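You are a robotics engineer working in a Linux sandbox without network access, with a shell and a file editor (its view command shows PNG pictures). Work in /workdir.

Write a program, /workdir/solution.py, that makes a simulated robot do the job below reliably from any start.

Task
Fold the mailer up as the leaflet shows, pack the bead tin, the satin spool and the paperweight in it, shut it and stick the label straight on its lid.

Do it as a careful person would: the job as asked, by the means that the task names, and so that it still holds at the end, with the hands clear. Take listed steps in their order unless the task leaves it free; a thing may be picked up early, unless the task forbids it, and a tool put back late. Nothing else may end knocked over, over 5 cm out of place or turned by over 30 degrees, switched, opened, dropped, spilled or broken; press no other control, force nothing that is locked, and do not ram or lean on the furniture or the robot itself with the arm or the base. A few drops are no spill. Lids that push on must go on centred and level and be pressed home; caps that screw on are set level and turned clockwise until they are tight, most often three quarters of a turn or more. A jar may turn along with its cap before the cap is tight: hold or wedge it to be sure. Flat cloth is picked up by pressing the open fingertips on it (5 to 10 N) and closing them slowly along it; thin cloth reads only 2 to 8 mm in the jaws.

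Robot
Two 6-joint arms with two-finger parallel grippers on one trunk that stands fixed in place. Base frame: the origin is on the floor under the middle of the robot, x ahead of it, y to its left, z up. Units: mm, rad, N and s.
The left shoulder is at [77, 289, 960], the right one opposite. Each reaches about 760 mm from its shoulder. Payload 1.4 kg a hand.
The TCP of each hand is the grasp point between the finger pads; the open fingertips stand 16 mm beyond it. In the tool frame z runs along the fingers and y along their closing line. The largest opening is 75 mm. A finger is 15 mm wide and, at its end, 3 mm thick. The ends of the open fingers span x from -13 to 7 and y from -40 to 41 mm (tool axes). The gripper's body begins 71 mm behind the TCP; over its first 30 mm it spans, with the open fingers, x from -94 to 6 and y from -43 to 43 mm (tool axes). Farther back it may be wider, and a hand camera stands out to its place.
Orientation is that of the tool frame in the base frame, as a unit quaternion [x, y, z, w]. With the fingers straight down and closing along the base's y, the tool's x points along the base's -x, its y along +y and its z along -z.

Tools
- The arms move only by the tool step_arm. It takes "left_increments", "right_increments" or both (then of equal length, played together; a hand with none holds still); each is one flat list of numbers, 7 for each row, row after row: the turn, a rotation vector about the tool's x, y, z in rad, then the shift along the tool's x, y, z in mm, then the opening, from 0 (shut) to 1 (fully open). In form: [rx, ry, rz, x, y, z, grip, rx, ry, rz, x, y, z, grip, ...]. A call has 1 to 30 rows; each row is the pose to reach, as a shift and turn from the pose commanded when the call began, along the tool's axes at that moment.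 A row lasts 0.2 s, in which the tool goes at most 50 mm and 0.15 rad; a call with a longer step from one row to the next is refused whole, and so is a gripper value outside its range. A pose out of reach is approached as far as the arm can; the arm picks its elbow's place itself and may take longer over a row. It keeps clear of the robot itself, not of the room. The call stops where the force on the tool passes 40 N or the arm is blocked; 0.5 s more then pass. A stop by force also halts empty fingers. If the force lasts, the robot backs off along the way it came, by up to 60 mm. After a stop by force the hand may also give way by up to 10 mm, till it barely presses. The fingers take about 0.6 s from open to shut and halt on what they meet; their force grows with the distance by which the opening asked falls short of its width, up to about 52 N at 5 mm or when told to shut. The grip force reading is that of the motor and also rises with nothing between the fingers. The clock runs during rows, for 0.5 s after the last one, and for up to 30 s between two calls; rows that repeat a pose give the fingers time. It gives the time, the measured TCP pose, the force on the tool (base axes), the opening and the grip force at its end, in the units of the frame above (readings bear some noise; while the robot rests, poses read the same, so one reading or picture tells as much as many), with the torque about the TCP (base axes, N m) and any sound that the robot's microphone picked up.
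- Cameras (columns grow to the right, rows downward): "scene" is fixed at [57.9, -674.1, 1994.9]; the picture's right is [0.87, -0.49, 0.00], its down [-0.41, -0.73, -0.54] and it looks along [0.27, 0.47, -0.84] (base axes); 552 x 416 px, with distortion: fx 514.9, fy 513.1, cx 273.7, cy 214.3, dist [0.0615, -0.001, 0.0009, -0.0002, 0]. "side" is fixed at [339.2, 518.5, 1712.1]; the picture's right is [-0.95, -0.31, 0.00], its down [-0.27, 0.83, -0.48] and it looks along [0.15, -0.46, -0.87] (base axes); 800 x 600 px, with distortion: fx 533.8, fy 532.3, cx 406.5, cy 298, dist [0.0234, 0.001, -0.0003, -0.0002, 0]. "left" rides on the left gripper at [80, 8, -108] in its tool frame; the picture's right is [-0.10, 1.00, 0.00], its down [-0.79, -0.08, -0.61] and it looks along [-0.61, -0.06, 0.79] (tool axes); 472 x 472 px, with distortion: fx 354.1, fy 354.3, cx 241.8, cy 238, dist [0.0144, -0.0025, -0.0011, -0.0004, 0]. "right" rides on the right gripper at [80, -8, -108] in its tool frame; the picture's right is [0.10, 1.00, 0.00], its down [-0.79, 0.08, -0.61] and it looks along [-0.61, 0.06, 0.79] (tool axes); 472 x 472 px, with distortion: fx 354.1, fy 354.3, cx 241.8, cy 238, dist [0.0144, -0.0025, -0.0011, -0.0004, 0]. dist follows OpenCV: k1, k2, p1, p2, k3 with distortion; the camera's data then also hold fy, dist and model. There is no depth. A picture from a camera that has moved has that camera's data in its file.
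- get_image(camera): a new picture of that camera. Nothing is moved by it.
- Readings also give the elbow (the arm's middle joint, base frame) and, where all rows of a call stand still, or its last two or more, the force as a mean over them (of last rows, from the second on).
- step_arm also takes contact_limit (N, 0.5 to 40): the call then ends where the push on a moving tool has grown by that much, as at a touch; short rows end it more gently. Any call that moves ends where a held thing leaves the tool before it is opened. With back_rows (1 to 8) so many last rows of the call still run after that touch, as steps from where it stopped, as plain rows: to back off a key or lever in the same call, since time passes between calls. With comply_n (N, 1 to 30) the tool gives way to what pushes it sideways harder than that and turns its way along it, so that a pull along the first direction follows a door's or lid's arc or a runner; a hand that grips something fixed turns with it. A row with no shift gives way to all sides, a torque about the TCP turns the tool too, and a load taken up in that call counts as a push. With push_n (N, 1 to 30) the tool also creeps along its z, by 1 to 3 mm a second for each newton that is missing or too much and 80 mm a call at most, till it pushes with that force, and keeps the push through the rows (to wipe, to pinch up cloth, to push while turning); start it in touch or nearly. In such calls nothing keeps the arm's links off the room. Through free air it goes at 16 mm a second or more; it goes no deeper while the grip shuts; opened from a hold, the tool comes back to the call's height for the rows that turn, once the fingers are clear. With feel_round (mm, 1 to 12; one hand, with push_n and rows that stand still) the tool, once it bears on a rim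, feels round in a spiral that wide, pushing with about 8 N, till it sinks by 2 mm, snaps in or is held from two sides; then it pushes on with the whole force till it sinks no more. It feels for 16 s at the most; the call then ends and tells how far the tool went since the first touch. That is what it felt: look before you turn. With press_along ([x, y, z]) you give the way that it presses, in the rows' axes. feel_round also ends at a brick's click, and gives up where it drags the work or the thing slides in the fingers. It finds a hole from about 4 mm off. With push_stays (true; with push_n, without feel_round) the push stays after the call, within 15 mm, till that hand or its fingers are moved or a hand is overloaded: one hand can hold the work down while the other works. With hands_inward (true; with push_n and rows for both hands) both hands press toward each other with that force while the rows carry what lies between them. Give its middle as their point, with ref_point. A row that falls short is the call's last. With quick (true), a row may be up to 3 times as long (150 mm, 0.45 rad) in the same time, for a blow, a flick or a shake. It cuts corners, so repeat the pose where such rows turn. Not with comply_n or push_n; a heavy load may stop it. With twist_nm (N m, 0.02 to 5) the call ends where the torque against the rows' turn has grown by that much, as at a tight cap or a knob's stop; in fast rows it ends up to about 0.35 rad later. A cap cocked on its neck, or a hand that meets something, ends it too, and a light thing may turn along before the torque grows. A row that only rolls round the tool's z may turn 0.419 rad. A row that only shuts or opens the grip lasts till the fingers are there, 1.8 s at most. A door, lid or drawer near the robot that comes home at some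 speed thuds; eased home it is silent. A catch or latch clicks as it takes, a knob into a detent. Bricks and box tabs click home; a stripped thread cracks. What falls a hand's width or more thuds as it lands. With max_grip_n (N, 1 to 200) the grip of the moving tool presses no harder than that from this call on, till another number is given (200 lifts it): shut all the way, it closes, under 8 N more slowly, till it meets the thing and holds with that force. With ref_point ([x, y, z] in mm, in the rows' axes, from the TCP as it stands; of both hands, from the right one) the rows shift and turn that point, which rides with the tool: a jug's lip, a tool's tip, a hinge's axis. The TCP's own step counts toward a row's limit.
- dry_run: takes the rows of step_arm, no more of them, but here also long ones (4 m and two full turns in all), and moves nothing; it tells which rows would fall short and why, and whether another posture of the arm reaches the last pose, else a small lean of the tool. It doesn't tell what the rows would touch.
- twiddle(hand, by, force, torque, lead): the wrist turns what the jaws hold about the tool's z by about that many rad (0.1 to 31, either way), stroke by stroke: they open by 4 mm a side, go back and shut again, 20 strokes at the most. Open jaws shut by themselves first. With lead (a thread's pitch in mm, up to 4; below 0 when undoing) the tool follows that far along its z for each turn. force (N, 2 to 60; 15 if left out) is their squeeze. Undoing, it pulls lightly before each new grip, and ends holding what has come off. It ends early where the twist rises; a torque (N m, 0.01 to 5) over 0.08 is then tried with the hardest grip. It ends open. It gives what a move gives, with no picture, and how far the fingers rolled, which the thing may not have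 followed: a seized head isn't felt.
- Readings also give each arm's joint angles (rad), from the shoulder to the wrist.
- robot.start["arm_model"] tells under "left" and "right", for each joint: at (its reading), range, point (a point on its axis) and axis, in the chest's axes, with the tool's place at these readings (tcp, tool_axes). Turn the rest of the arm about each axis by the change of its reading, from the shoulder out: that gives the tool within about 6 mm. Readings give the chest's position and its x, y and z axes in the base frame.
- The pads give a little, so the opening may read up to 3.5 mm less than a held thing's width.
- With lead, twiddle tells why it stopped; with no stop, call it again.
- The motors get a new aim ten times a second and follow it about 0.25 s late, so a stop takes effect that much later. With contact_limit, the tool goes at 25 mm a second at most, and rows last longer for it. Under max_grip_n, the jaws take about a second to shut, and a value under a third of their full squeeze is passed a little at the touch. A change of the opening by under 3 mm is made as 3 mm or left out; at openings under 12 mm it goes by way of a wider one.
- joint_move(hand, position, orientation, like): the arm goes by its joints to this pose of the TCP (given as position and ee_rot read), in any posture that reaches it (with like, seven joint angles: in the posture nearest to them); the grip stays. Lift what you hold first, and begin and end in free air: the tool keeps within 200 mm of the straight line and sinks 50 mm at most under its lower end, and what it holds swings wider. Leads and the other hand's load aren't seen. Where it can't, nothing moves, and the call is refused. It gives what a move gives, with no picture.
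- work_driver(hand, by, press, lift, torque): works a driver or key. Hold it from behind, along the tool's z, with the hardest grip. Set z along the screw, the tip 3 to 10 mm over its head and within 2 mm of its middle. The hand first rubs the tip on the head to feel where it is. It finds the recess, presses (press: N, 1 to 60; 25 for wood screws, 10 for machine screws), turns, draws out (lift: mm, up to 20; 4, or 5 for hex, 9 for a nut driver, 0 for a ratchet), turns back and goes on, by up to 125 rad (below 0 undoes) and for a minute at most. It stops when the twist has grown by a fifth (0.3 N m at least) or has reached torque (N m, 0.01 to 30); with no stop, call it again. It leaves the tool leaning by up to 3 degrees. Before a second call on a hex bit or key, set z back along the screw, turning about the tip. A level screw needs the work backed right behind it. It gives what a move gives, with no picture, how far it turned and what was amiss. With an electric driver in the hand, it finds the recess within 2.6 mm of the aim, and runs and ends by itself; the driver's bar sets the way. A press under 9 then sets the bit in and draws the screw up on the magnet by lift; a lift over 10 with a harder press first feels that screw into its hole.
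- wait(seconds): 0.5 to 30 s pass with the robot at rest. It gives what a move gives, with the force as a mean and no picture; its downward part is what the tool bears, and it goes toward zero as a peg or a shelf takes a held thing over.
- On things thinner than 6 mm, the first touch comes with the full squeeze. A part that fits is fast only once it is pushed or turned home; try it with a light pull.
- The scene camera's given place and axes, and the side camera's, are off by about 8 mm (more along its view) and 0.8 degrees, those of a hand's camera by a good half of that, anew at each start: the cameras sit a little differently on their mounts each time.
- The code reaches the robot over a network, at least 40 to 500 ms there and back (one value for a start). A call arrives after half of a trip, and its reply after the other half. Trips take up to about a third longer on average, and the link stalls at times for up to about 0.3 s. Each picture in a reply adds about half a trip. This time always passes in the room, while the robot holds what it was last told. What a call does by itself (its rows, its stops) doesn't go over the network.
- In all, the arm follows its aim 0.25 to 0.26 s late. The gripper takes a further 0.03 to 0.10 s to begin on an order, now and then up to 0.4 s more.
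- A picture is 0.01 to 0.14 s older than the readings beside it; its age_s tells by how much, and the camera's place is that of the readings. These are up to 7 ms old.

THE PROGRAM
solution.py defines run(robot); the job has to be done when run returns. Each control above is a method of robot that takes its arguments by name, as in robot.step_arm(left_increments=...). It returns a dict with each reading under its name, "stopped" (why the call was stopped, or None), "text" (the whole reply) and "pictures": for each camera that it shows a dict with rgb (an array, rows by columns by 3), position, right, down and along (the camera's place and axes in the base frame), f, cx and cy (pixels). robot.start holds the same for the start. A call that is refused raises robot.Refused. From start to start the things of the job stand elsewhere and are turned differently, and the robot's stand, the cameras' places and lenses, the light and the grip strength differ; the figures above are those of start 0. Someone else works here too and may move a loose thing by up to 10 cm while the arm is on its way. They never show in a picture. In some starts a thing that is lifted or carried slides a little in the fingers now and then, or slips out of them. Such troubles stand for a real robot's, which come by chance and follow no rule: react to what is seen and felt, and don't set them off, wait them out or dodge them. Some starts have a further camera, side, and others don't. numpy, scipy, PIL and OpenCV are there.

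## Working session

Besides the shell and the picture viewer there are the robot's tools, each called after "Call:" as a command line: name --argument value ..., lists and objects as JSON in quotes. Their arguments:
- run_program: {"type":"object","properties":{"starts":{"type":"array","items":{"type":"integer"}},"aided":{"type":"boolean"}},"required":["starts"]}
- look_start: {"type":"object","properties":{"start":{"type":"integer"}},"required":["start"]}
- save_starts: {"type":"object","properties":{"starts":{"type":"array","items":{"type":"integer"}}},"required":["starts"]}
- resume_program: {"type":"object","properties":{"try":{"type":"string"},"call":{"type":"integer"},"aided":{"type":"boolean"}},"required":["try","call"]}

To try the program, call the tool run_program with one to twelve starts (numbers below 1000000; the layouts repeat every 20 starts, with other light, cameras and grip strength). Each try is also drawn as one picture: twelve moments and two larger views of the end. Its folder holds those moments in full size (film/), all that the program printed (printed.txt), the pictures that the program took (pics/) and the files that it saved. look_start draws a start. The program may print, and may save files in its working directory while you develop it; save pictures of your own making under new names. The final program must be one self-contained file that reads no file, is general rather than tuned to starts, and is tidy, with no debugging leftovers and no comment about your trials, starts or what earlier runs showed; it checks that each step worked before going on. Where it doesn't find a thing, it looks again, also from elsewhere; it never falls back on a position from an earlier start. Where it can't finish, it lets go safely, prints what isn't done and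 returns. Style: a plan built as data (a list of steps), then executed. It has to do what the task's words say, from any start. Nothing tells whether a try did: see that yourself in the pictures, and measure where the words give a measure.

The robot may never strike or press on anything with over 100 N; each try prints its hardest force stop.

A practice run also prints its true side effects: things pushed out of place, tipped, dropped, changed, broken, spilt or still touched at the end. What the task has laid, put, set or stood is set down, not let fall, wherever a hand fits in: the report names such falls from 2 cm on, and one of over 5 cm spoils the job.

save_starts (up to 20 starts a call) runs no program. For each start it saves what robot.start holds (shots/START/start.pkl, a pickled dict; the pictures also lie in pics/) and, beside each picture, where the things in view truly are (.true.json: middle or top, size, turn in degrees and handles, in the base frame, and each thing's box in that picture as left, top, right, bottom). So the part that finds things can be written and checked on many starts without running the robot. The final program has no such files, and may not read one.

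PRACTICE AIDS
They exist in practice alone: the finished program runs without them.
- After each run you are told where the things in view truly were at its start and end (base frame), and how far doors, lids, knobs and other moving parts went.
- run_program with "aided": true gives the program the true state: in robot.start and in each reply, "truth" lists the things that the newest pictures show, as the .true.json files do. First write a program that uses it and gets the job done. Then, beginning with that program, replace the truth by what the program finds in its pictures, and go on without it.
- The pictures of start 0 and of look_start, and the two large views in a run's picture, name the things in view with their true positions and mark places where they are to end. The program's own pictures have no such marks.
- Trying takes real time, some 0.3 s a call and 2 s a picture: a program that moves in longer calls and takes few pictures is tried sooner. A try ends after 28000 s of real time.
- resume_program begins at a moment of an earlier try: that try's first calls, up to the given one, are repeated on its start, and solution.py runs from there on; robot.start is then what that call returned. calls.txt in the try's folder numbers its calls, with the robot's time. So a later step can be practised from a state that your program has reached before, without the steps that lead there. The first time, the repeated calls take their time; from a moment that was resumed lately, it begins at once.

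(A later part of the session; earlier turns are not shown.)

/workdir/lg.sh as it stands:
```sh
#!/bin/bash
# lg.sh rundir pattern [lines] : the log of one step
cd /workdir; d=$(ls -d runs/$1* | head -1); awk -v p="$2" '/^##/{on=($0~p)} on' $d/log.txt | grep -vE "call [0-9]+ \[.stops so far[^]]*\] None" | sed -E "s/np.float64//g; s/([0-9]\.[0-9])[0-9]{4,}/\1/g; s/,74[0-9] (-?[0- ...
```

Call:
run_program --starts '[48,79,80,81,82,85]' --aided true

```text
start 48: the program ran to its end; ended at 365 s after 179 calls; force stops 0; side effects: none; picture: runs/098_start48/film.png
truly, at the start (base frame, mm): mailer middle [362.0, 151.0, 741.0], turned -53.0 degrees; bead tin middle [358.0, -192.0, 758.0], turned -102.0 degrees; mailer inside top [365.0, 154.0, 743.0], turned -53.0 degrees; satin spool middle [274.0, -165.0, 758.0], turned -102.0 degrees; paperweight middle [445.0, -206.0, 758.0], turned -96.0 degrees; label middle [279.0, 497.0, 815.0], turned -116.0 degrees; mailer left outer wall middle [289.0, 247.0, 741.0], turned to -0.0 degrees (shut 90.0, open 0.0); mailer left wall top middle [268.0, 275.0, 741.0], turned to 0.0 degrees (shut 90.0, open 0.0); mailer left back ear middle [363.0, 289.0, 741.0], turned to 0.0 degrees (shut 90.0, open 0.0); mailer left inner wall middle [247.0, 302.0, 741.0], turned to 0.0 degrees (shut 90.0, open 0.0); mailer left front ear middle [229.0, 187.0, 741.0], turned to -0.0 degrees (shut 90.0, open 0.0); mailer back wall middle [430.0, 203.0, 741.0], turned to -0.0 degrees (shut 90.0, open 0.0); mailer front wall middle [294.0, 100.0, 741.0], turned to 0.0 degrees (shut 90.0, open 0.0); mailer left lid wing middle [436.0, 334.0, 741.0], turned to 0.0 degrees (shut 90.0, open 0.0); mailer lid middle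 [497.0, 254.0, 741.0], turned to -0.0 degrees (shut 90.0, open 0.0); label feeder middle [313.0, 480.0, 777.0], turned -116.0 degrees
truly, at the end (base frame, mm): mailer middle [337.0, 164.0, 741.0], turned -97.0 degrees; bead tin middle [358.0, -192.0, 758.0], turned -102.0 degrees; mailer inside top [341.0, 163.0, 743.0], turned -97.0 degrees; satin spool middle [274.0, -165.0, 758.0], turned -102.0 degrees; paperweight middle [445.0, -206.0, 758.0], turned -96.0 degrees; label middle [279.0, 497.0, 815.0], turned -116.0 degrees; order picking board middle [359.0, -187.0, 744.0], turned -102.0 degrees; label feeder middle [313.0, 480.0, 777.0], turned -116.0 degrees; mailer right inner wall middle [314.0, -17.0, 762.0], turned to 30.9 degrees (shut 90.0, open 0.0); mailer left inner wall middle [361.0, 347.0, 760.0], turned to 8.1 degrees (shut 90.0, open 0.0); mailer left wall top middle [357.0, 317.0, 743.0], turned to 21.1 degrees (shut 90.0, open 0.0); mailer right wall top middle [317.0, 10.0, 742.0], turned to 9.0 degrees (shut 90.0, open 0.0); mailer left front ear middle [267.0, 282.0, 742.0], turned to 0.0 degrees (shut 90.0, open 0.0); mailer right back ear middle [407.0, 45.0, 742.0], turned to 0.1 degrees (shut 90.0, open 0.0); mailer left outer wall middle [352.0, 283.0, 742.0], turned to 0.4 degrees (shut 90.0, open 0.0); mailer right outer wall middle [322.0, 45.0, 742.0], turned to 0.0 degrees (shut 90.0, open 0.0)
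truly, parts that move: mailer left outer wall turns from 90 (shut) to 0 (open) degrees: -0 at the start, -0 to 13.6 on the way, 0.4 at the end; mailer left wall top turns from 90 (shut) to 0 (open) degrees: 0 at the start, 0 to 48.2 on the way, 21.1 at the end; mailer left back ear turns from 90 (shut) to 0 (open) degrees: 0 at the start, 0 to 0 on the way, 0 at the end; mailer left inner wall turns from 90 (shut) to 0 (open) degrees: 0 at the start, 0 to 22.4 on the way, 8.1 at the end; mailer left front ear turns from 90 (shut) to 0 (open) degrees: -0 at the start, -0 to -0 on the way, 0 at the end; mailer back wall turns from 90 (shut) to 0 (open) degrees: -0 at the start, -0 to -0 on the way, 0 at the end; mailer front wall turns from 90 (shut) to 0 (open) degrees: 0 at the start, 0 to 0.1 on the way, 0 at the end; mailer left lid wing turns from 90 (shut) to 0 (open) degrees: 0 at the start, 0 to 0 on the way, 0 at the end
END

start 79: the program ran to its end; ended at 242 s after 130 calls; force stops 0; side effects: none; picture: runs/098_start79/film.png
truly, at the start (base frame, mm): mailer middle [303.0, 193.0, 741.0], turned -57.0 degrees; bead tin middle [375.0, -124.0, 758.0], turned -83.0 degrees; mailer inside top [307.0, 195.0, 743.0], turned -57.0 degrees; satin spool middle [287.0, -126.0, 758.0], turned -83.0 degrees; paperweight middle [462.0, -109.0, 758.0], turned -77.0 degrees; label middle [299.0, 531.0, 815.0], turned -95.0 degrees; mailer left outer wall middle [238.0, 293.0, 741.0], turned to -0.0 degrees (shut 90.0, open 0.0); mailer left back ear middle [314.0, 330.0, 741.0], turned to 0.0 degrees (shut 90.0, open 0.0); mailer back wall middle [375.0, 240.0, 741.0], turned to -0.0 degrees (shut 90.0, open 0.0); mailer left wall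 top middle [219.0, 322.0, 741.0], turned to 0.0 degrees (shut 90.0, open 0.0); mailer left front ear middle [173.0, 238.0, 741.0], turned to -0.0 degrees (shut 90.0, open 0.0); mailer left inner wall middle [200.0, 351.0, 741.0], turned to 0.0 degrees (shut 90.0, open 0.0); mailer front wall middle [232.0, 146.0, 741.0], turned to 0.0 degrees (shut 90.0, open 0.0); mailer left lid wing middle [390.0, 369.0, 741.0], turned to 0.0 degrees (shut 90.0, open 0.0); mailer lid middle [445.0, 286.0, 741.0], turned to -0.0 degrees (shut 90.0, open 0.0); mailer right back ear middle [433.0, 148.0, 741.0], turned to 0.0 degrees (shut 90.0, open 0.0)
truly, at the end (base frame, mm): mailer middle [303.0, 193.0, 741.0], turned -57.0 degrees; bead tin middle [375.0, -124.0, 758.0], turned -83.0 degrees; mailer inside top [307.0, 195.0, 743.0], turned -57.0 degrees; paperweight middle [462.0, -109.0, 758.0], turned -77.0 degrees; label middle [299.0, 531.0, 815.0], turned -95.0 degrees; order picking board middle [375.0, -119.0, 744.0], turned -83.0 degrees; label feeder middle [337.0, 528.0, 777.0], turned -95.0 degrees; mailer right inner wall middle [405.0, 38.0, 759.0], turned to 3.1 degrees (shut 90.0, open 0.0); mailer right wall top middle [388.0, 63.0, 743.0], turned to 23.9 degrees (shut 90.0, open 0.0); mailer left lid wing middle [390.0, 369.0, 742.0], turned to 0.0 degrees (shut 90.0, open 0.0); mailer right outer wall middle [369.0, 92.0, 742.0], turned to 0.4 degrees (shut 90.0, open 0.0); mailer right front ear middle [293.0, 56.0, 742.0], turned to -0.0 degrees (shut 90.0, open 0.0); mailer left back ear middle [314.0, 330.0, 742.0], turned to 0.0 degrees (shut 90.0, open 0.0); mailer left inner wall middle [200.0, 351.0, 742.0], turned to -0.0 degrees (shut 90.0, open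 0.0); mailer left wall top middle [219.0, 322.0, 742.0], turned to -0.0 degrees (shut 90.0, open 0.0); mailer left outer wall middle [238.0, 293.0, 742.0], turned to 0.0 degrees (shut 90.0, open 0.0)
truly, parts that move: mailer left outer wall turns from 90 (shut) to 0 (open) degrees: -0 at the start, -0 to -0 on the way, 0 at the end; mailer left back ear turns from 90 (shut) to 0 (open) degrees: 0 at the start, 0 to 0 on the way, 0 at the end; mailer back wall turns from 90 (shut) to 0 (open) degrees: -0 at the start, -0 to -0 on the way, 0 at the end; mailer left wall top turns from 90 (shut) to 0 (open) degrees: 0 at the start, 0 to 0 on the way, -0 at the end; mailer left front ear turns from 90 (shut) to 0 (open) degrees: -0 at the start, -0 to -0 on the way, 0 at the end; mailer left inner wall turns from 90 (shut) to 0 (open) degrees: 0 at the start, 0 to 0 on the way, -0 at the end; mailer front wall turns from 90 (shut) to 0 (open) degrees: 0 at the start, 0 to 0 on the way, 0 at the end; mailer left lid wing turns from 90 (shut) to 0 (open) degrees: 0 at the start, 0 to 0 on the way, 0 at the end
crease the left side: the hands have no room for it
crease the left side: the hands have no room for it
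crease the left side: the hands have no room for it
END

start 80: the program ran to its end; ended at 276 s after 142 calls; force stops 0; side effects: none; picture: runs/098_start80/film.png
truly, at the start (base frame, mm): mailer middle [403.0, 73.0, 741.0], turned -71.0 degrees; bead tin middle [478.0, -280.0, 758.0], turned -98.0 degrees; mailer inside top [407.0, 75.0, 743.0], turned -71.0 degrees; satin spool middle [392.0, -260.0, 758.0], turned -98.0 degrees; paperweight middle [565.0, -287.0, 758.0], turned -92.0 degrees; label middle [434.0, 377.0, 815.0], turned -93.0 degrees; mailer front wall middle [322.0, 46.0, 741.0], turned to 0.0 degrees (shut 90.0, open 0.0); mailer left front ear middle [289.0, 150.0, 741.0], turned to -0.0 degrees (shut 90.0, open 0.0); mailer right front ear middle [358.0, -56.0, 741.0], turned to -0.0 degrees (shut 90.0, open 0.0); mailer left outer wall middle [365.0, 187.0, 741.0], turned to -0.0 degrees (shut 90.0, open 0.0); mailer left wall top middle [354.0, 220.0, 741.0], turned to 0.0 degrees (shut 90.0, open 0.0); mailer left inner wall middle [343.0, 253.0, 741.0], turned to 0.0 degrees (shut 90.0, open 0.0); mailer right outer wall middle [441.0, -40.0, 741.0], turned to -0.0 degrees (shut 90.0, open 0.0); mailer back wall middle [484.0, 101.0, 741.0], turned to -0.0 degrees (shut 90.0, open 0.0); mailer left back ear middle [448.0, 203.0, 741.0], turned to 0.0 degrees (shut 90.0, open 0.0); mailer right wall top middle [452.0, -73.0, 741.0], turned to 0.0 degrees (shut 90.0, open 0.0)
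truly, at the end (base frame, mm): mailer middle [403.0, 73.0, 741.0], turned -71.0 degrees; bead tin middle [478.0, -280.0, 758.0], turned -98.0 degrees; mailer inside top [407.0, 74.0, 743.0], turned -71.0 degrees; satin spool middle [392.0, -260.0, 758.0], turned -98.0 degrees; paperweight middle [565.0, -287.0, 758.0], turned -92.0 degrees; label middle [434.0, 377.0, 815.0], turned -93.0 degrees; order picking board middle [478.0, -275.0, 744.0], turned -98.0 degrees; mailer right inner wall middle [462.0, -101.0, 761.0], turned to 2.9 degrees (shut 90.0, open 0.0); mailer right wall top middle [452.0, -73.0, 744.0], turned to 27.3 degrees (shut 90.0, open 0.0); label feeder middle [472.0, 375.0, 777.0], turned -93.0 degrees; mailer right outer wall middle [441.0, -41.0, 742.0], turned to 0.4 degrees (shut 90.0, open 0.0); mailer left inner wall middle [345.0, 248.0, 761.0], turned to 6.6 degrees (shut 90.0, open 0.0); mailer right back ear middle [518.0, -3.0, 742.0], turned to 0.0 degrees (shut 90.0, open 0.0); mailer right front ear middle [358.0, -57.0, 742.0], turned to 0.0 degrees (shut 90.0, open 0.0); mailer left wall top middle [354.0, 220.0, 744.0], turned to 24.0 degrees (shut 90.0, open 0.0); mailer right lid wing middle [596.0, 32.0, 742.0], turned to 0.0 degrees (shut 90.0, open 0.0)
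truly, parts that move: mailer front wall turns from 90 (shut) to 0 (open) degrees: 0 at the start, 0 to 0 on the way, 0 at the end; mailer left front ear turns from 90 (shut) to 0 (open) degrees: -0 at the start, -0 to -0 on the way, 0 at the end; mailer right front ear turns from 90 (shut) to 0 (open) degrees: -0 at the start, -0 to -0 on the way, 0 at the end; mailer left outer wall turns from 90 (shut) to 0 (open) degrees: -0 at the start, -0 to 10.4 on the way, 0.5 at the end; mailer left wall top turns from 90 (shut) to 0 (open) degrees: 0 at the start, 0 to 53.2 on the way, 24 at the end; mailer left inner wall turns from 90 (shut) to 0 (open) degrees: 0 at the start, 0 to 19.1 on the way, 6.6 at the end; mailer right outer wall turns from 90 (shut) to 0 (open) degrees: -0 at the start, -0 to 10.5 on the way, 0.4 at the end; mailer back wall turns from 90 (shut) to 0 (open) degrees: -0 at the start, -0 to -0 on the way, 0 at the end
END

start 81: the program ran to its end; ended at 355 s after 159 calls; force stops 0; side effects: none; picture: runs/098_start81/film.png
truly, at the start (base frame, mm): mailer middle [327.0, 89.0, 741.0], turned -99.0 degrees; bead tin middle [379.0, -203.0, 758.0], turned -76.0 degrees; mailer inside top [331.0, 89.0, 743.0], turned -99.0 degrees; satin spool middle [291.0, -215.0, 758.0], turned -76.0 degrees; paperweight middle [463.0, -178.0, 758.0], turned -70.0 degrees; label middle [277.0, 418.0, 815.0], turned -96.0 degrees; mailer right inner wall middle [298.0, -98.0, 741.0], turned to 0.0 degrees (shut 90.0, open 0.0); mailer right wall top middle [304.0, -64.0, 741.0], turned to 0.0 degrees (shut 90.0, open 0.0); order picking board middle [378.0, -198.0, 744.0], turned -76.0 degrees; mailer right outer wall middle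 [309.0, -29.0, 741.0], turned to -0.0 degrees (shut 90.0, open 0.0); mailer right back ear middle [394.0, -31.0, 741.0], turned to 0.0 degrees (shut 90.0, open 0.0); mailer left front ear middle [260.0, 210.0, 741.0], turned to -0.0 degrees (shut 90.0, open 0.0); mailer left outer wall middle [345.0, 208.0, 741.0], turned to -0.0 degrees (shut 90.0, open 0.0); mailer front wall middle [242.0, 102.0, 741.0], turned to 0.0 degrees (shut 90.0, open 0.0); mailer right front ear middle [227.0, -6.0, 741.0], turned to -0.0 degrees (shut 90.0, open 0.0); mailer left wall top middle [350.0, 243.0, 741.0], turned to 0.0 degrees (shut 90.0, open 0.0)
truly, at the end (base frame, mm): mailer middle [346.0, 106.0, 741.0], turned -99.0 degrees; bead tin middle [379.0, -203.0, 758.0], turned -76.0 degrees; mailer inside top [350.0, 105.0, 743.0], turned -99.0 degrees; satin spool middle [291.0, -215.0, 758.0], turned -76.0 degrees; paperweight middle [463.0, -178.0, 758.0], turned -70.0 degrees; label middle [277.0, 418.0, 815.0], turned -96.0 degrees; order picking board middle [378.0, -198.0, 744.0], turned -76.0 degrees; label feeder middle [314.0, 414.0, 777.0], turned -96.0 degrees; mailer right inner wall middle [319.0, -75.0, 761.0], turned to 30.2 degrees (shut 90.0, open 0.0); mailer right wall top middle [323.0, -47.0, 742.0], turned to 6.3 degrees (shut 90.0, open 0.0); mailer right back ear middle [413.0, -14.0, 742.0], turned to 0.0 degrees (shut 90.0, open 0.0); mailer right lid wing middle [499.0, -19.0, 742.0], turned to 0.0 degrees (shut 90.0, open 0.0); mailer right outer wall middle [328.0, -13.0, 742.0], turned to 0.0 degrees (shut 90.0, open 0.0); mailer left inner wall middle [373.0, 288.0, 768.0], turned to 6.3 degrees (shut 90.0, open 0.0); mailer right front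 ear middle [247.0, 11.0, 742.0], turned to 0.0 degrees (shut 90.0, open 0.0); mailer left wall top middle [369.0, 258.0, 752.0], turned to 14.1 degrees (shut 90.0, open 0.0)
truly, parts that move: mailer right inner wall turns from 90 (shut) to 0 (open) degrees: 0 at the start, -0.1 to 73.2 on the way, 30.2 at the end; mailer right wall top turns from 90 (shut) to 0 (open) degrees: 0 at the start, -0.2 to 23 on the way, 6.3 at the end; mailer right outer wall turns from 90 (shut) to 0 (open) degrees: -0 at the start, -0 to 4.4 on the way, 0 at the end; mailer right back ear turns from 90 (shut) to 0 (open) degrees: 0 at the start, 0 to 0 on the way, 0 at the end; mailer left front ear turns from 90 (shut) to 0 (open) degrees: -0 at the start, -0 to -0 on the way, 0 at the end; mailer left outer wall turns from 90 (shut) to 0 (open) degrees: -0 at the start, -0 to 24.4 on the way, 8.1 at the end; mailer front wall turns from 90 (shut) to 0 (open) degrees: 0 at the start, 0 to 0.1 on the way, 0.1 at the end; mailer right front ear turns from 90 (shut) to 0 (open) degrees: -0 at the start, -0 to -0 on the way, 0 at the end
END

start 82: the program ran to its end; ended at 357 s after 179 calls; force stops 3, the hardest at 40 N; side effects: none; picture: runs/098_start82/film.png
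truly, at the start (base frame, mm): mailer middle [299.0, 158.0, 741.0], turned -79.0 degrees; bead tin middle [390.0, -183.0, 758.0], turned 67.0 degrees; mailer inside top [303.0, 159.0, 743.0], turned -79.0 degrees; satin spool middle [468.0, -225.0, 758.0], turned 67.0 degrees; paperweight middle [307.0, -154.0, 758.0], turned 73.0 degrees; label middle [341.0, 496.0, 815.0], turned -86.0 degrees; mailer back wall middle [383.0, 174.0, 741.0], turned to -0.0 degrees (shut 90.0, open 0.0); mailer left back ear middle [361.0, 280.0, 741.0], turned to 0.0 degrees (shut 90.0, open 0.0); mailer left outer wall middle [277.0, 276.0, 741.0], turned to -0.0 degrees (shut 90.0, open 0.0); mailer lid middle [465.0, 189.0, 741.0], turned to -0.0 degrees (shut 90.0, open 0.0); mailer left wall top middle [270.0, 310.0, 741.0], turned to 0.0 degrees (shut 90.0, open 0.0); mailer left lid wing middle [447.0, 288.0, 741.0], turned to 0.0 degrees (shut 90.0, open 0.0); mailer front wall middle [215.0, 142.0, 741.0], turned to 0.0 degrees (shut 90.0, open 0.0); mailer right back ear middle [401.0, 67.0, 741.0], turned to 0.0 degrees (shut 90.0, open 0.0); mailer left front ear middle [196.0, 249.0, 741.0], turned to -0.0 degrees (shut 90.0, open 0.0); mailer right outer wall middle [321.0, 40.0, 741.0], turned to -0.0 degrees (shut 90.0, open 0.0)
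truly, at the end (base frame, mm): mailer middle [298.0, 159.0, 741.0], turned -79.0 degrees; bead tin middle [390.0, -183.0, 758.0], turned 67.0 degrees; mailer inside top [302.0, 159.0, 743.0], turned -79.0 degrees; satin spool middle [468.0, -225.0, 758.0], turned 67.0 degrees; paperweight middle [307.0, -154.0, 758.0], turned 73.0 degrees; label middle [341.0, 496.0, 815.0], turned -86.0 degrees; mailer right inner wall middle [332.0, -21.0, 761.0], turned to 30.8 degrees (shut 90.0, open 0.0); order picking board middle [388.0, -188.0, 744.0], turned 67.0 degrees; label feeder middle [379.0, 498.0, 777.0], turned -86.0 degrees; mailer right wall top middle [327.0, 6.0, 742.0], turned to 6.9 degrees (shut 90.0, open 0.0); mailer right front ear middle [235.0, 36.0, 742.0], turned to 0.0 degrees (shut 90.0, open 0.0); mailer right outer wall middle [320.0, 41.0, 742.0], turned to 0.0 degrees (shut 90.0, open 0.0); mailer left inner wall middle [263.0, 344.0, 741.0], turned to 0.1 degrees (shut 90.0, open 0.0); mailer left wall top middle [270.0, 311.0, 742.0], turned to -0.1 degrees (shut 90.0, open 0.0); mailer right back ear middle [401.0, 67.0, 742.0], turned to 0.0 degrees (shut 90.0, open 0.0); mailer left back ear middle [361.0, 281.0, 742.0], turned to 0.0 degrees (shut 90.0, open 0.0)
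truly, parts that move: mailer back wall turns from 90 (shut) to 0 (open) degrees: -0 at the start, -0 to -0 on the way, 0 at the end; mailer left back ear turns from 90 (shut) to 0 (open) degrees: 0 at the start, 0 to 0 on the way, 0 at the end; mailer left outer wall turns from 90 (shut) to 0 (open) degrees: -0 at the start, -0 to -0 on the way, 0 at the end; mailer lid turns from 90 (shut) to 0 (open) degrees: -0 at the start, -0 to -0 on the way, -0 at the end; mailer left wall top turns from 90 (shut) to 0 (open) degrees: 0 at the start, -0.1 to 0 on the way, -0.1 at the end; mailer left lid wing turns from 90 (shut) to 0 (open) degrees: 0 at the start, 0 to 0 on the way, 0 at the end; mailer front wall turns from 90 (shut) to 0 (open) degrees: 0 at the start, 0 to 0 on the way, 0 at the end; mailer right back ear turns from 90 (shut) to 0 (open) degrees: 0 at the start, 0 to 0 on the way, 0 at the end
crease the left side: the arm stopped short: stopped in row 12 (left hand): the force on the tool passed its limit at 40 N (the readings are from after the stop); the commanded pose is now the measured one
crease the left side: the arm stopped short: stopped in row 12 (left hand): the force on the tool passed its limit at 40 N (the readings are from after the stop); the commanded pose is now the measured one
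crease the left side: the arm stopped short: stopped in row 12 (left hand): the force on the tool passed its limit at 40 N (the readings are from after the stop); the commanded pose is now the measured one
END

start 85: the program ran to its end; ended at 429 s after 198 calls; force stops 3, the hardest at 40 N; side effects: none; picture: runs/098_start85/film.png
truly, at the start (base frame, mm): mailer middle [456.0, 39.0, 741.0], turned -70.0 degrees; bead tin middle [451.0, -263.0, 758.0], turned -81.0 degrees; mailer inside top [460.0, 40.0, 743.0], turned -70.0 degrees; satin spool middle [362.0, -267.0, 758.0], turned -81.0 degrees; paperweight middle [537.0, -245.0, 758.0], turned -75.0 degrees; label middle [385.0, 387.0, 815.0], turned -107.0 degrees; label feeder middle [421.0, 376.0, 777.0], turned -107.0 degrees; mailer left inner wall middle [391.0, 217.0, 741.0], turned to 0.0 degrees (shut 90.0, open 0.0); mailer left wall top middle [403.0, 184.0, 741.0], turned to 0.0 degrees (shut 90.0, open 0.0); order picking board middle [450.0, -258.0, 744.0], turned -81.0 degrees; mailer left outer wall middle [415.0, 152.0, 741.0], turned to -0.0 degrees (shut 90.0, open 0.0); mailer left front ear middle [340.0, 112.0, 741.0], turned to -0.0 degrees (shut 90.0, open 0.0); mailer left back ear middle [498.0, 170.0, 741.0], turned to 0.0 degrees (shut 90.0, open 0.0)
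truly, at the end (base frame, mm): mailer middle [412.0, 59.0, 741.0], turned -94.0 degrees; bead tin middle [451.0, -263.0, 758.0], turned -81.0 degrees; mailer inside top [416.0, 59.0, 743.0], turned -94.0 degrees; satin spool middle [362.0, -267.0, 758.0], turned -81.0 degrees; paperweight middle [537.0, -245.0, 758.0], turned -75.0 degrees; label middle [385.0, 387.0, 815.0], turned -107.0 degrees; order picking board middle [450.0, -258.0, 744.0], turned -81.0 degrees; mailer right inner wall middle [400.0, -122.0, 763.0], turned to 33.1 degrees (shut 90.0, open 0.0); mailer right wall top middle [401.0, -95.0, 742.0], turned to 7.6 degrees (shut 90.0, open 0.0); label feeder middle [421.0, 376.0, 777.0], turned -107.0 degrees; mailer right back ear middle [488.0, -55.0, 742.0], turned to 0.1 degrees (shut 90.0, open 0.0); mailer right outer wall middle [404.0, -60.0, 742.0], turned to 0.1 degrees (shut 90.0, open 0.0); mailer right lid wing middle [574.0, -52.0, 742.0], turned to 0.0 degrees (shut 90.0, open 0.0); mailer right front ear middle [320.0, -44.0, 742.0], turned to 0.0 degrees (shut 90.0, open 0.0); mailer back wall middle [497.0, 54.0, 741.0], turned to -0.0 degrees (shut 90.0, open 0.0); mailer left inner wall middle [424.0, 248.0, 742.0], turned to 0.1 degrees (shut 90.0, open 0.0)
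truly, parts that move: mailer left inner wall turns from 90 (shut) to 0 (open) degrees: 0 at the start, 0 to 0.1 on the way, 0.1 at the end; mailer left wall top turns from 90 (shut) to 0 (open) degrees: 0 at the start, -0.1 to 0.1 on the way, -0.1 at the end; mailer left outer wall turns from 90 (shut) to 0 (open) degrees: -0 at the start, -0 to -0 on the way, 0 at the end; mailer left front ear turns from 90 (shut) to 0 (open) degrees: -0 at the start, -0 to -0 on the way, 0 at the end; mailer left back ear turns from 90 (shut) to 0 (open) degrees: 0 at the start, 0 to 0 on the way, 0 at the end; mailer right front ear turns from 90 (shut) to 0 (open) degrees: -0 at the start, -0 to -0 on the way, 0 at the end; mailer right inner wall turns from 90 (shut) to 0 (open) degrees: 0 at the start, 0 to 75.2 on the way, 33.1 at the end; mailer left lid wing turns from 90 (shut) to 0 (open) degrees: 0 at the start, 0 to 0 on the way, 0 at the end
crease the left side: the arm stopped short: stopped in row 13 (left hand): the force on the tool passed its limit at 40 N (the readings are from after the stop); the commanded pose is now the measured one
crease the left side: the arm stopped short: stopped in row 13 (left hand): the force on the tool passed its limit at 40 N (the readings are from after the stop); the commanded pose is now the measured one
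crease the left side: the arm stopped short: stopped in row 13 (left hand): the force on the tool passed its limit at 40 N (the readings are from after the stop); the commanded pose is now the measured one
END
```

```bash
cd /workdir; for s in 48 79 80 81 82 85; do echo "=== $s"; X='^ (look|lag|slide|pin|option|stroke|best_key|shift|off aim)|^[0-9]+ (pin|dragged)' W=130 ./lg.sh 098_start$s 'crease the' 44 | sed -E 's/op[0-9.]+ //; s/M[0-9,]+ -?[0-9]+ //; s/ at\[[^]]*\]//'; done
```

```text
=== 48
## crease the right side 0 call 87
 state 
 state 
132 caught r err[-1.7 -0.5 2. ] felt[0.2 7.1 -1.9] | Row=3.0 Rwt=8.3 Riw=8.0
133 a[35] r err[-1.5 -2.4 1.5] felt[0.2 6.7 -3.1] | Row=4.6 Rwt=12.4 Riw=12.1
134 a[4] r err[-2.1 -0.6 0.4] felt[0.4 1. -4. ] | Row=0.5 Rwt=-0.2 Riw=-0.1
135 a[19] r err[-2.6 -2.9 -0.8] felt[0.3 4.4 -0.7] | Row=3.7 Rwt=2.7 Riw=2.4
136 a[40] r err[-2.6 -9.4 -4. ] felt[0.1 5.8 -0.9] | Rwt=10.8 Riw=10.6
137 a[62] r err[-1.5 -12.1 -2.1] felt[0.1 6.8 -4. ] | Row=-0.0 Rwt=24.7 Riw=27.8
138 a[84] r err[-1.4 1.3 4.4] felt[0.5 2.1 -1.4] | Rwt=23.5 Riw=68.8
138 [84] r err[-1.4 1.3 4.4] felt[0.5 2.1 -1.4] | 
139 off | Rwt=9.0 Riw=30.9
 state Rwt=19 Riw=19
## crease the left side 0 call 148
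153 caught l err[0.3 4.4 -1.3] felt[-0. -7.5 0. ] | Low=1.4 Lwt=7.4 Liw=7.2
154 a[35] l err[0.3 5.5 -1.8] felt[0.1 -6.9 -1. ] | Lwt=14.0 Liw=14.1
155 a[4] l err[-0.6 0.1 1.6] felt[0.3 -0.4 -2.9] | Low=0.3 Lwt=1.2 Liw=1.2
156 a[19] l err[-0.1 5.1 -0.3] felt[0.3 -4.7 -0.3] | Low=3.6 Lwt=3.4 Liw=3.1
157 a[40] l err[-0.2 8.4 -0.9] felt[0.3 -5.6 -0.5] | Low=4.7 Lwt=13.1 Liw=12.8
158 a[62] l err[0.3 -0.2 -0.9] felt[-0.1 -2.7 -0.6] | Lwt=35.5 Liw=22.4
159 a[84] l err[0.1 1.6 -2.3] felt[-0.1 -2.2 -0.2] | Low=13.6 Lwt=48.2 Liw=20.5
159 [84] l err[0.1 1.6 -2.3] felt[-0.1 -2.2 -0.2] | 
160 off | Low=0.4 Lwt=21.1 Liw=8.1
 state Lwt=14 Liw=14 Rwt=19 Riw=19
 item satin spool 0.64 ('err', array([-2.5, 2.4]), (13.0))
 item bead tin 0.32 ('err', array([-2. , -1.2]), (13.0))
 item paperweight 0.19 ('err', array([-60.9, 5.3]), (7.0))
 item satin spool 0.26 ('err', array([-2.5, 2.4]), (13.0))
 item bead tin 0.32 ('err', array([-2. , -1.2]), (13.0))
 item paperweight 0.29 ('err', array([-0.8, 2.4]), (7.0))
 item satin spool 0.1 ('err', array([65.4, 3.6]), (13.0))
 item bead tin 0.19 ('err', array([167.6, -90.2]), (13.0))
 item paperweight 0.37 ('err', array([-0.8, 2.4]), (7.0))
=== 79
## crease the right side 0 call 82
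88 caught r err[0. -0.1 1.1] felt[-0.5 6.5 0.2] | Row=2.0 Rwt=8.4 Riw=8.2
89 a[35] r err[-0.1 -0.6 1.3] felt[0.1 6. -2. ] | Rwt=15.5 Riw=15.0
90 a[4] r err[-1.8 2.1 0.4] felt[0.3 -0.1 -2.1] | Row=0.0 Rwt=2.1 Riw=0.9
91 a[19] r err[-1.1 -1.1 -1.3] felt[0.3 3.8 -0.3] | Row=3.7 Rwt=4.6 Riw=2.9
92 a[40] r err[-1.2 -4.1 0.1] felt[0.2 4.7 -0.3] | Row=6.6 Rwt=13.8 Riw=12.0
93 a[62] r err[-1.5 -1.1 -0.7] felt[0.3 3. -1. ] | Row=9.7 Rwt=33.9 Riw=14.6
94 a[84] r err[-2.3 -3.4 -2.5] felt[-0.2 2.2 0.1] | Row=12.8 Rwt=53.1
94 [84] r err[-2.3 -3.4 -2.5] felt[-0.2 2.2 0.1] | 
95 off | Row=0.4 Rwt=23.9 Riw=3.1
 state Rwt=14 Riw=13
## crease the left side 0 call 104
!! crease the left side the hands have no room for it
 state Rwt=13 Riw=13
## crease the left side 1 call 109
!! crease the left side the hands have no room for it
 state Rwt=13 Riw=13
## crease the left side 2 call 114
!! crease the left side the hands have no room for it
 state Rwt=13 Riw=12
STOP could not crease the left side
 item satin spool 0.66 ('err', array([-2.5, 2.6]), (-6.0))
 item bead tin 0.34 ('err', array([-2.4, -1.8]), (-6.0))
 item paperweight 0.29 ('err', array([-1.7, 0.7]), (-12.0))
 item satin spool 0.2 ('err', array([175. , -82.3]), (-6.0))
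 item bead tin 0.32 ('err', array([-2.4, -1.8]), (-6.0))
 item paperweight 0.32 ('err', array([-1.7, 0.7]), (-12.0))
 item satin spool 0.2 ('err', array([278.9, -72.5]), (-6.0))
 item bead tin 0.2 ('err', array([190.9, -74.5]), (-6.0))
 item paperweight 0.34 ('err', array([-1.7, 0.7]), (-12.0))
=== 80
## crease the right side 0 call 89
94 caught r err[-0.6 -0.7 0.5] felt[0.2 6.8 -1.1] | Row=1.2 Rwt=10.0 Riw=9.9
95 a[35] r err[-0.6 -2.5 -1.6] felt[-0. 6.2 -1.1] | Rwt=14.5 Riw=14.4
96 a[4] r err[-1.3 -0.5 -2.3] felt[0. 0.2 -1.3] | Rwt=1.1 Riw=1.2
97 a[19] r err[-1.8 -2. -1. ] felt[0.3 4. -0.1] | Row=5.1 Rwt=3.7 Riw=3.3
98 a[40] r err[-1.6 -4.9 0.2] felt[0.6 5.2 -1.4] | Row=7.3 Rwt=13.5 Riw=12.9
99 a[62] r err[-1.5 -2.8 -4.4] felt[0.2 3.3 -0.7] | Rwt=36.9 Riw=14.7
100 a[84] r err[-1. -2.8 -3.7] felt[0.2 2.5 -0.5] | Row=10.5 Rwt=59.9 Riw=13.5
100 [84] r err[-1. -2.8 -3.7] felt[0.2 2.5 -0.5] | 
101 off | Row=0.5 Rwt=27.4 Riw=3.0
 state Rwt=37 Riw=-5
## crease the left side 0 call 110
115 caught l err[-1.8 2.8 1.2] felt[0.3 -8. -3.6] | Lwt=9.0 Liw=9.0
116 a[35] l err[-2.2 4.4 -1. ] felt[0.3 -7. -1.9] | Lwt=14.4 Liw=14.4
117 a[4] l err[-1.1 1.2 1.1] felt[0.2 -0.9 -3.6] | Lwt=1.0 Liw=1.1
118 a[19] l err[-1.8 5.2 -1.3] felt[0.3 -4.9 -0.9] | Low=3.5 Lwt=3.2 Liw=2.9
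119 a[40] l err[-2.4 7.6 -2.2] felt[0.4 -7. -2.5] | Lwt=14.3 Liw=14.0
120 a[62] l err[-1.7 5. -2.5] felt[0.3 -4.5 -2. ] | Low=6.5 Lwt=30.8 Liw=19.1
121 a[84] l err[-1.9 3.6 -2.8] felt[-0. -2.3 0.1] | Low=10.4 Lwt=53.2 Liw=17.7
121 [84] l err[-1.9 3.6 -2.8] felt[-0. -2.3 0.1] | 
122 off | Low=0.5 Lwt=24.0 Liw=6.6
 state Lwt=15 Liw=15 Rwt=16 Riw=15
 item satin spool 0.66 ('err', array([0.8, 0.8]), (9.0))
 item bead tin 0.22 ('err', array([-0.9, 2.2]), (9.0))
 item paperweight 0.19 ('err', array([0.3, 2.8]), (3.0))
 item satin spool 0.64 ('err', array([0.8, 0.8]), (9.0))
 item bead tin 0.32 ('err', array([-0.8, -1.8]), (9.0))
 item paperweight 0.3 ('err', array([0.3, 2.8]), (3.0))
 item satin spool 0.1 ('err', array([68.2, 34. ]), (9.0))
 item bead tin 0.19 ('err', array([180.6, -82.6]), (9.0))
 item paperweight 0.37 ('err', array([0.3, 2.8]), (3.0))
=== 81
## crease the right side 0 call 89
 state 
114 caught r err[-2.1 -0. 3.8] felt[0.6 7.3 -2.9] | Riw=8.9 Rwt=9.0 Row=2.7
115 a[35] r err[4.7 20.4 7.9] felt[0.1 1.5 -0.3] | Riw=-0.1 Rwt=-0.2 Row=0.5
116 a[4] r err[-2.2 -0.4 1.5] felt[0.5 1.4 -4.9] | 
117 a[19] r err[-1.5 -3.1 -2.6] felt[0.1 3.7 1.1] | Riw=2.0 Rwt=2.2 Row=3.1
118 a[40] r err[-1.3 -9.5 -4.4] felt[-0.2 6.7 -1.4] | Riw=10.4 Rwt=10.6 Row=4.4
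119 a[62] r err[-0.6 -12.3 -2.4] felt[-0.2 7.8 -5.1] | Riw=29.5 Rwt=23.0 Row=-0.0
120 a[84] r err[-1. 1.2 3.7] felt[0.4 2. -1.3] | Riw=73.2 Rwt=18.6
120 [84] r err[-1. 1.2 3.7] felt[0.4 2. -1.3] | 
121 off | Riw=30.2 Rwt=6.3
 state Rwt=16 Riw=16
## crease the left side 0 call 129
134 caught l err[-1.4 5. -3.1] felt[0.2 -7.8 0.7] | Low=2.9 Lwt=5.1 Liw=4.8
135 a[35] l err[-1.1 5.5 -2.8] felt[0.1 -6.9 -0.4] | Low=-0.0 Lwt=14.1 Liw=14.2
136 a[4] l err[-0.5 0.3 1.1] felt[0.3 -0.2 -1.4] | Lwt=1.0 Liw=1.1
137 a[19] l err[-0.8 5. -1.6] felt[0.2 -4.5 1.3] | Low=3.6 Lwt=3.3 Liw=3.0
138 a[40] l err[-0.3 8.5 -1.3] felt[0.5 -6. -1.2] | Lwt=13.3 Liw=13.0
139 a[62] l err[-0.3 -1.1 -1.9] felt[-0.1 -2.5 -0.4] | Low=8.8 Lwt=32.0 Liw=18.9
140 a[84] l err[0.5 2.6 -3.2] felt[-0.1 -2.5 -0.6] | Low=24.4 Liw=15.3
140 [84] l err[0.5 2.6 -3.2] felt[-0.1 -2.5 -0.6] | 
141 off | Low=8.2 Lwt=14.2 Liw=6.4
 state Low=4 Lwt=34 Liw=-8 Rwt=17 Riw=17
 item satin spool 0.67 ('err', array([-2.7, -0.7]), (-13.0))
 item bead tin 0.32 ('err', array([-2.8, -3.2]), (-13.0))
 item paperweight 0.29 ('err', array([-3.3, -2.7]), (-19.0))
 item satin spool 0.19 ('err', array([167.1, 130.3]), (-13.0))
 item bead tin 0.31 ('err', array([-2.8, -3.2]), (-13.0))
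 item paperweight 0.31 ('err', array([-3.3, -2.7]), (-19.0))
 item satin spool 0.19 ('err', array([258.5, 159.9]), (-13.0))
 item bead tin 0.19 ('err', array([194.2, -63.8]), (-13.0))
 item paperweight 0.33 ('err', array([0.7, -2.7]), (-19.0))
=== 82
## crease the right side 0 call 87
92 caught r err[-1. -0.3 2.1] felt[0.4 7.1 -1.7] | Row=2.7 Rwt=8.3 Riw=8.0
93 a[35] r err[-1.3 -2.4 -1. ] felt[0.2 6.2 -1.4] | Rwt=13.0 Riw=12.9
94 a[4] r err[-2.9 0. 0.6] felt[0.5 0.6 -3.6] | Row=0.6 Rwt=-0.6 Riw=-0.6
95 a[19] r err[-3. -2.6 -1.3] felt[0.3 4. 0.2] | Row=3.3 Rwt=2.6 Riw=2.3
96 a[40] r err[-3.1 -8.9 -4.5] felt[0.3 5.7 -0.3] | Row=4.3 Rwt=11.0 Riw=10.8
97 a[62] r err[-2.2 -8.7 -0.1] felt[0.7 5.4 -2.9] | Row=-0.0 Rwt=22.9 Riw=33.7
98 a[84] r err[-2.3 -0.4 3.4] felt[0.7 2.2 -1.3] | Rwt=18.8 Riw=71.8
98 [84] r err[-2.3 -0.4 3.4] felt[0.7 2.2 -1.3] | 
99 off | Rwt=6.9 Riw=30.8
 state Rwt=19 Riw=19
## crease the left side 0 call 107
112 caught l err[-4.9 -28. 3.6] felt[-0.2 0.4 0.2] | 
115 caught l err[-6.2 -27.3 4.9] felt[-0.1 -0. -0.8] | 
 call 118 ['stopped in row 12 (left hand): the force on the tool passed its limit at 40 N (the readings are from after the stop); 
!! crease the left side the arm stopped short: stopped in row 12 (left hand): the force on the tool passed its limit at 40 N (the 
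 resync [0.4 -0. -0.2]
 resync [-0.5 0. -0.6]
 state Rwt=19 Riw=19
## crease the left side 1 call 131
 call 136 ['stopped in row 12 (left hand): the force on the tool passed its limit at 40 N (the readings are from after the stop); 
!! crease the left side the arm stopped short: stopped in row 12 (left hand): the force on the tool passed its limit at 40 N (the 
 resync [0.4 -0.1 -0.5]
 resync [-1.3 -0.5 -1.4]
 state Rwt=18 Riw=19
## crease the left side 2 call 150
 call 155 ['stopped in row 12 (left hand): the force on the tool passed its limit at 40 N (the readings are from after the stop); 
!! crease the left side the arm stopped short: stopped in row 12 (left hand): the force on the tool passed its limit at 40 N (the 
 resync [0.3 -0.2 -0.3]
 resync [-0.1 -0. -0.5]
 state Rwt=18 Riw=18
STOP could not crease the left side
 item satin spool 0.66 ('err', array([1.7, 1.9]), (24.0))
 item bead tin 0.2 ('err', array([177.1, -118.4]), (24.0))
 item paperweight 0.1 ('err', array([67.1, -94.8]), (18.0))
 item satin spool 0.22 ('err', array([1.7, 1.9]), (24.0))
 item bead tin 0.2 ('err', array([258.8, 11.1]), (24.0))
 item paperweight 0.1 ('err', array([146.5, -57.4]), (18.0))
 item satin spool 0.2 ('err', array([-74.5, 8.6]), (24.0))
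 item bead tin 0.1 ('err', array([111.8, -47.5]), (24.0))
 item paperweight 0.36 ('err', array([1.4, 0.1]), (18.0))
=== 85
## crease the right side 0 call 85
 state 
112 caught r err[-1.1 -0.6 1.2] felt[0.4 7.1 -1.4] | Riw=8.1 Row=2.5 Rwt=8.2
113 a[35] r err[-1.1 -1.6 0.6] felt[0.3 6.4 -2.7] | Riw=14.7 Rwt=14.8
114 a[4] r err[-2.5 0.5 -0.7] felt[0.3 -0.1 -1.1] | Riw=0.1 Row=0.3 Rwt=-0.1
115 a[19] r err[-2.8 -3. -1.8] felt[0.4 4.2 -0.1] | Riw=2.7 Row=3.6 Rwt=3.0
116 a[40] r err[-2.6 -9. -2.8] felt[0.5 6.2 -1.4] | Riw=11.5 Row=4.7 Rwt=11.9
117 a[62] r err[-1.9 -7.7 0.8] felt[0.7 5.2 -3.4] | Riw=35.0 Row=-0.0 Rwt=24.6
118 a[84] r err[-2.2 -1.9 3.2] felt[0.7 2.5 -1.4] | Riw=67.9 Rwt=22.4
118 [84] r err[-2.2 -1.9 3.2] felt[0.7 2.5 -1.4] | 
119 [84] r err[-3.3 3.8 5.2] felt[1.1 1.7 -1.6] | Riw=75.2
120 off | Riw=33.1 Rwt=7.6
 state Rwt=20 Riw=20
## crease the left side 0 call 128
 call 133 ['stopped in row 13 (left hand): the force on the tool passed its limit at 40 N (the readings are from after the stop); 
!! crease the left side the arm stopped short: stopped in row 13 (left hand): the force on the tool passed its limit at 40 N (the 
 resync [0. -1. -0.2]
 resync [-0.2 0.1 -0.5]
 state Rwt=19 Riw=20
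## crease the left side 1 call 147
152 caught l err[-3.3 -33.5 5. ] felt[0.1 0.5 -0.1] | 
 call 155 ['stopped in row 13 (left hand): the force on the tool passed its limit at 40 N (the readings are from after the stop); 
!! crease the left side the arm stopped short: stopped in row 13 (left hand): the force on the tool passed its limit at 40 N (the 
 resync [0.1 -0.7 -0.1]
 resync [0.3 0.5 -0.1]
 state Rwt=19 Riw=20
## crease the left side 2 call 169
 call 174 ['stopped in row 13 (left hand): the force on the tool passed its limit at 40 N (the readings are from after the stop); 
!! crease the left side the arm stopped short: stopped in row 13 (left hand): the force on the tool passed its limit at 40 N (the 
 resync [0. -0.8 -0.4]
 resync [-0.4 0.2 -0.7]
 state Rwt=19 Riw=20
STOP could not crease the left side
 item satin spool 0.66 ('err', array([2., -2.]), (-9.0))
 item bead tin 0.32 ('err', array([1., -2.]), (-9.0))
 item paperweight 0.28 ('err', array([-1., -0.]), (-15.0))
 item satin spool 0.2 ('err', array([174., -86.]), (-9.0))
 item bead tin 0.33 ('err', array([1., -2.]), (-9.0))
 item paperweight 0.29 ('err', array([-1., -0.]), (-15.0))
 item satin spool 0.2 ('err', array([258., -70.]), (-9.0))
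 item bead tin 0.2 ('err', array([169., -74.]), (-9.0))
 item paperweight 0.32 ('err', array([3., -0.]), (-15.0))
```

```bash
cd /workdir; for s in 82 85; do X='^ (look|lag|slide)' W=260 ./lg.sh 098_start$s 'crease the left side 0' 12; done; grep -n 'force on the tool' runs/098_start85/calls.txt | head -2 | cut -c1-400; ls runs/098_start85/ runs/098_start85/film | tr '\n' ' '; sed -n '/def line/,/def sweep_joints/p;/def play/,/def regain/p' src/20_arm.py
```

```text
## crease the left side 0 call 107
 pin right [15. -40. 3.8] 32.0 [-0.3 -0.9 -0.3] [0.1 0.2 -1. ] twist 0.34 (62, 'right inner wall')
 stroke ['left inner wall'] ((-13.6), 1) ((-13.6), 'stand') [(-14, 'stand', 1), (-25, 'trunk', 0)]
 option [284.2 165.8] 10 29.6
 pin right [15. -40. 3.8] 60.0 [0.5 -0.8 -0.3] [-0.1 0.2 -1. ] twist 0.34 (72, 'stand')
 stroke ['left inner wall'] ((-0.7), 1) ((-0.7), 'feeder') [(-1, 'feeder', 1), (-12, 'feeder', 0)]
 option [320. 190.] -20 16.7
 pin right [15. -40. 3.8] 32.0 [0.5 -0.8 -0.3] [-0.1 0.2 -1. ] twist 0.34 (68, 'stand')
 stroke ['left inner wall'] ((-11.8), 1) ((-11.8), 'feeder') [(-12, 'feeder', 1), (-15, 'feeder', 0)]
 option [315. 190.] -10 27.9
 pin right [15. -40. 3.8] 60.0 [0.5 -0.8 -0.3] [-0.1 0.2 -1. ] twist 0.34 (68, 'stand')
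 stroke ['left inner wall'] ((-5.2), 1) ((-5.2), 'feeder') [(-5, 'feeder', 1), (-13, 'feeder', 0)]
## crease the left side 0 call 128
 pin right [-15. -40. 2.2] 0 [-0.9 0.5 0. ] [0. 0. -1.] twist 0.34 (74, 'back wall')
 stroke ['left inner wall'] ((-18.7), 0) ((-18.7), 'feeder') [(-19, 'feeder', 0), (-20, 'feeder', 1)]
 option [407.5 58.1] -4 34.7
 pin right [15. -40. 2.2] 0 [-0.9 0.5 0. ] [0. 0. -1.] twist 0.34 (73, 'back wall')
 stroke ['left inner wall'] (16, 1) ((16.3), 'joints') [(16, 'joints', 1), (-16, 'feeder', 0)]
 option [380. 60.] -20 0
 shift [380. 60.] -20 None 999
 pin right [-15. -40. 2.2] 0 [-0.9 0.5 0. ] [0. 0. -1.] twist 0.34 (74, 'back wall')
 stroke ['left inner wall'] ((-18.7), 0) ((-18.7), 'feeder') [(-19, 'feeder', 0), (-20, 'feeder', 1)]
131 pin r at[-14.1 -37.9 5.2] err[0.9 2.1 3. ] felt[0.4 -0.3 -16.5] | M411,59 -4 
 call 133 ['stopped in row 13 (left hand): the force on the tool passed its limit at 40 N (the readings are from after the stop); the commanded pose is now the measured one'] stopped in row 13 (left hand): the force on the tool passed its limit at 40 N (the re
runs/098_start85/: calls.txt ck_1.pkl ck_2.pkl ck_3.pkl ck_4.pkl ck_5.pkl ck_6.pkl film film.png log.txt look_01.pkl look_02.pkl look_03.pkl look_04.pkl look_05.pkl look_06.pkl pics printed.txt solution.py  runs/098_start85/film: 00_0s.png 01_21s.png 02_45s.png 03_77s.png 04_101s.png 05_129s.png 06_151s.png 07_199s.png 08_234s.png 09_302s.png 10_366s.png 11_429s.png     def line(self, *stops, step=30.0, swing=7.0):
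        """Rows along straight lines. A stop is a pose, or else an opening in mm or a Press for the poses after it."""
        poses, grips, wrenches, last, grip, wrench, press = [], [], [], self.goal, self.grip, self.wrench, None
        for stop in stops:
            if isinstance(stop, Press):
                press = stop
            elif not isinstance(stop, Pose):
                grip = min(1.0, stop / OPENING)
            else:
                after = wrench if press is None else press.wrench(stop)
                angle = np.degrees(np.linalg.norm(log_rot(last.R.T @ stop.R)))
                n = int(np.ceil(max(np.linalg.norm(stop.p - last.p) / step, angle / swing, np.abs(after - wrench)[:3].max() / 4, 1e-3)))
                poses += [last.towards(stop, (i + 1) / n) for i in range(n)]
                grips += [grip] * n
                wrenches += list(np.linspace(wrench, after, n + 1)[1:])
                last, wrench = stop, after
        q, room = self.posture(poses)
        for i in np.nonzero(room < 0.04)[0]:
            q[i] = self.nearest(poses[i], q[i - 1] if i else self.aim)
        return list(zip(q, grips, wrenches))

    def sweep(self, pose, opening=None):
        """Rows that turn the joints evenly to a pose."""
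        (q,), (room,) = self.posture([pose])
        return self.sweep_joints(q if room > 0.04 else self.nearest(pose, q), opening=opening)

    def sweep_joints(self, *stops, opening=None, pace=0.075):
    def play(self, rows, **options):
        """Play {arm: rows} together; the shorter list waits at its end."""
        plans = {arm: arm.commands(r) for arm, r in rows.items()}
        count = max(map(len, plans.values()))
        for first in range(0, count, 30):
            args = {}
            for arm, plan in plans.items():
                part = (plan + plan[-1:] * count)[first:min(count, first + 30)]
                steps = [(arm.sent.inv() * pose, grip) for pose, grip, *_ in part]
                args[arm.name + "_increments"] = [float(v) for s, grip in steps for v in (*log_rot(s.R), *s.p, grip)]
                arm.sent, arm.grip, arm.aim, arm.drift, arm.wrench = part[-1]
            self.read(self.robot.step_arm(**args, **options))
            short = re.search(r"out of reach.*?row (\d+)", self.reply["text"])
            self.clicks += self.reply["text"].partition("heard:")[2].split("\n")[0].count("click")
            if self.reply["stopped"] or short:
                for arm in self.arms:
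                    if self.reply["stopped"] and (arm in plans or arm.name in self.reply["stopped"]):
                        arm.sent, arm.aim, arm.wrench, arm.astray = arm.tcp, arm.q.copy(), np.zeros(6), True
                    elif arm in plans:
                        arm.sent, arm.grip, arm.aim, arm.drift, arm.wrench = plans[arm][np.clip(first + int(short[1]) - 2, 0, len(plans[arm]) - 1)]
                        arm.astray = True
                if "held thing left" in str(self.reply["stopped"]):
                    raise Slipped(self.reply["stopped"])
                raise Failed(f"the arm stopped short: {self.reply['stopped'] or 'out of reach'}")

    def move(self, arm, *stops, step=30.0, swing=7.0, **options):
        self.play({arm: arm.line(*stops, step=step, swing=swing)}, **options)

    def press_on(self, arm, *stops, **options):
        """A move in which what the fingers touch may leave them."""
        with suppress(Slipped):
            self.move(arm, *stops, **options)

    def regain(self, arm):
```

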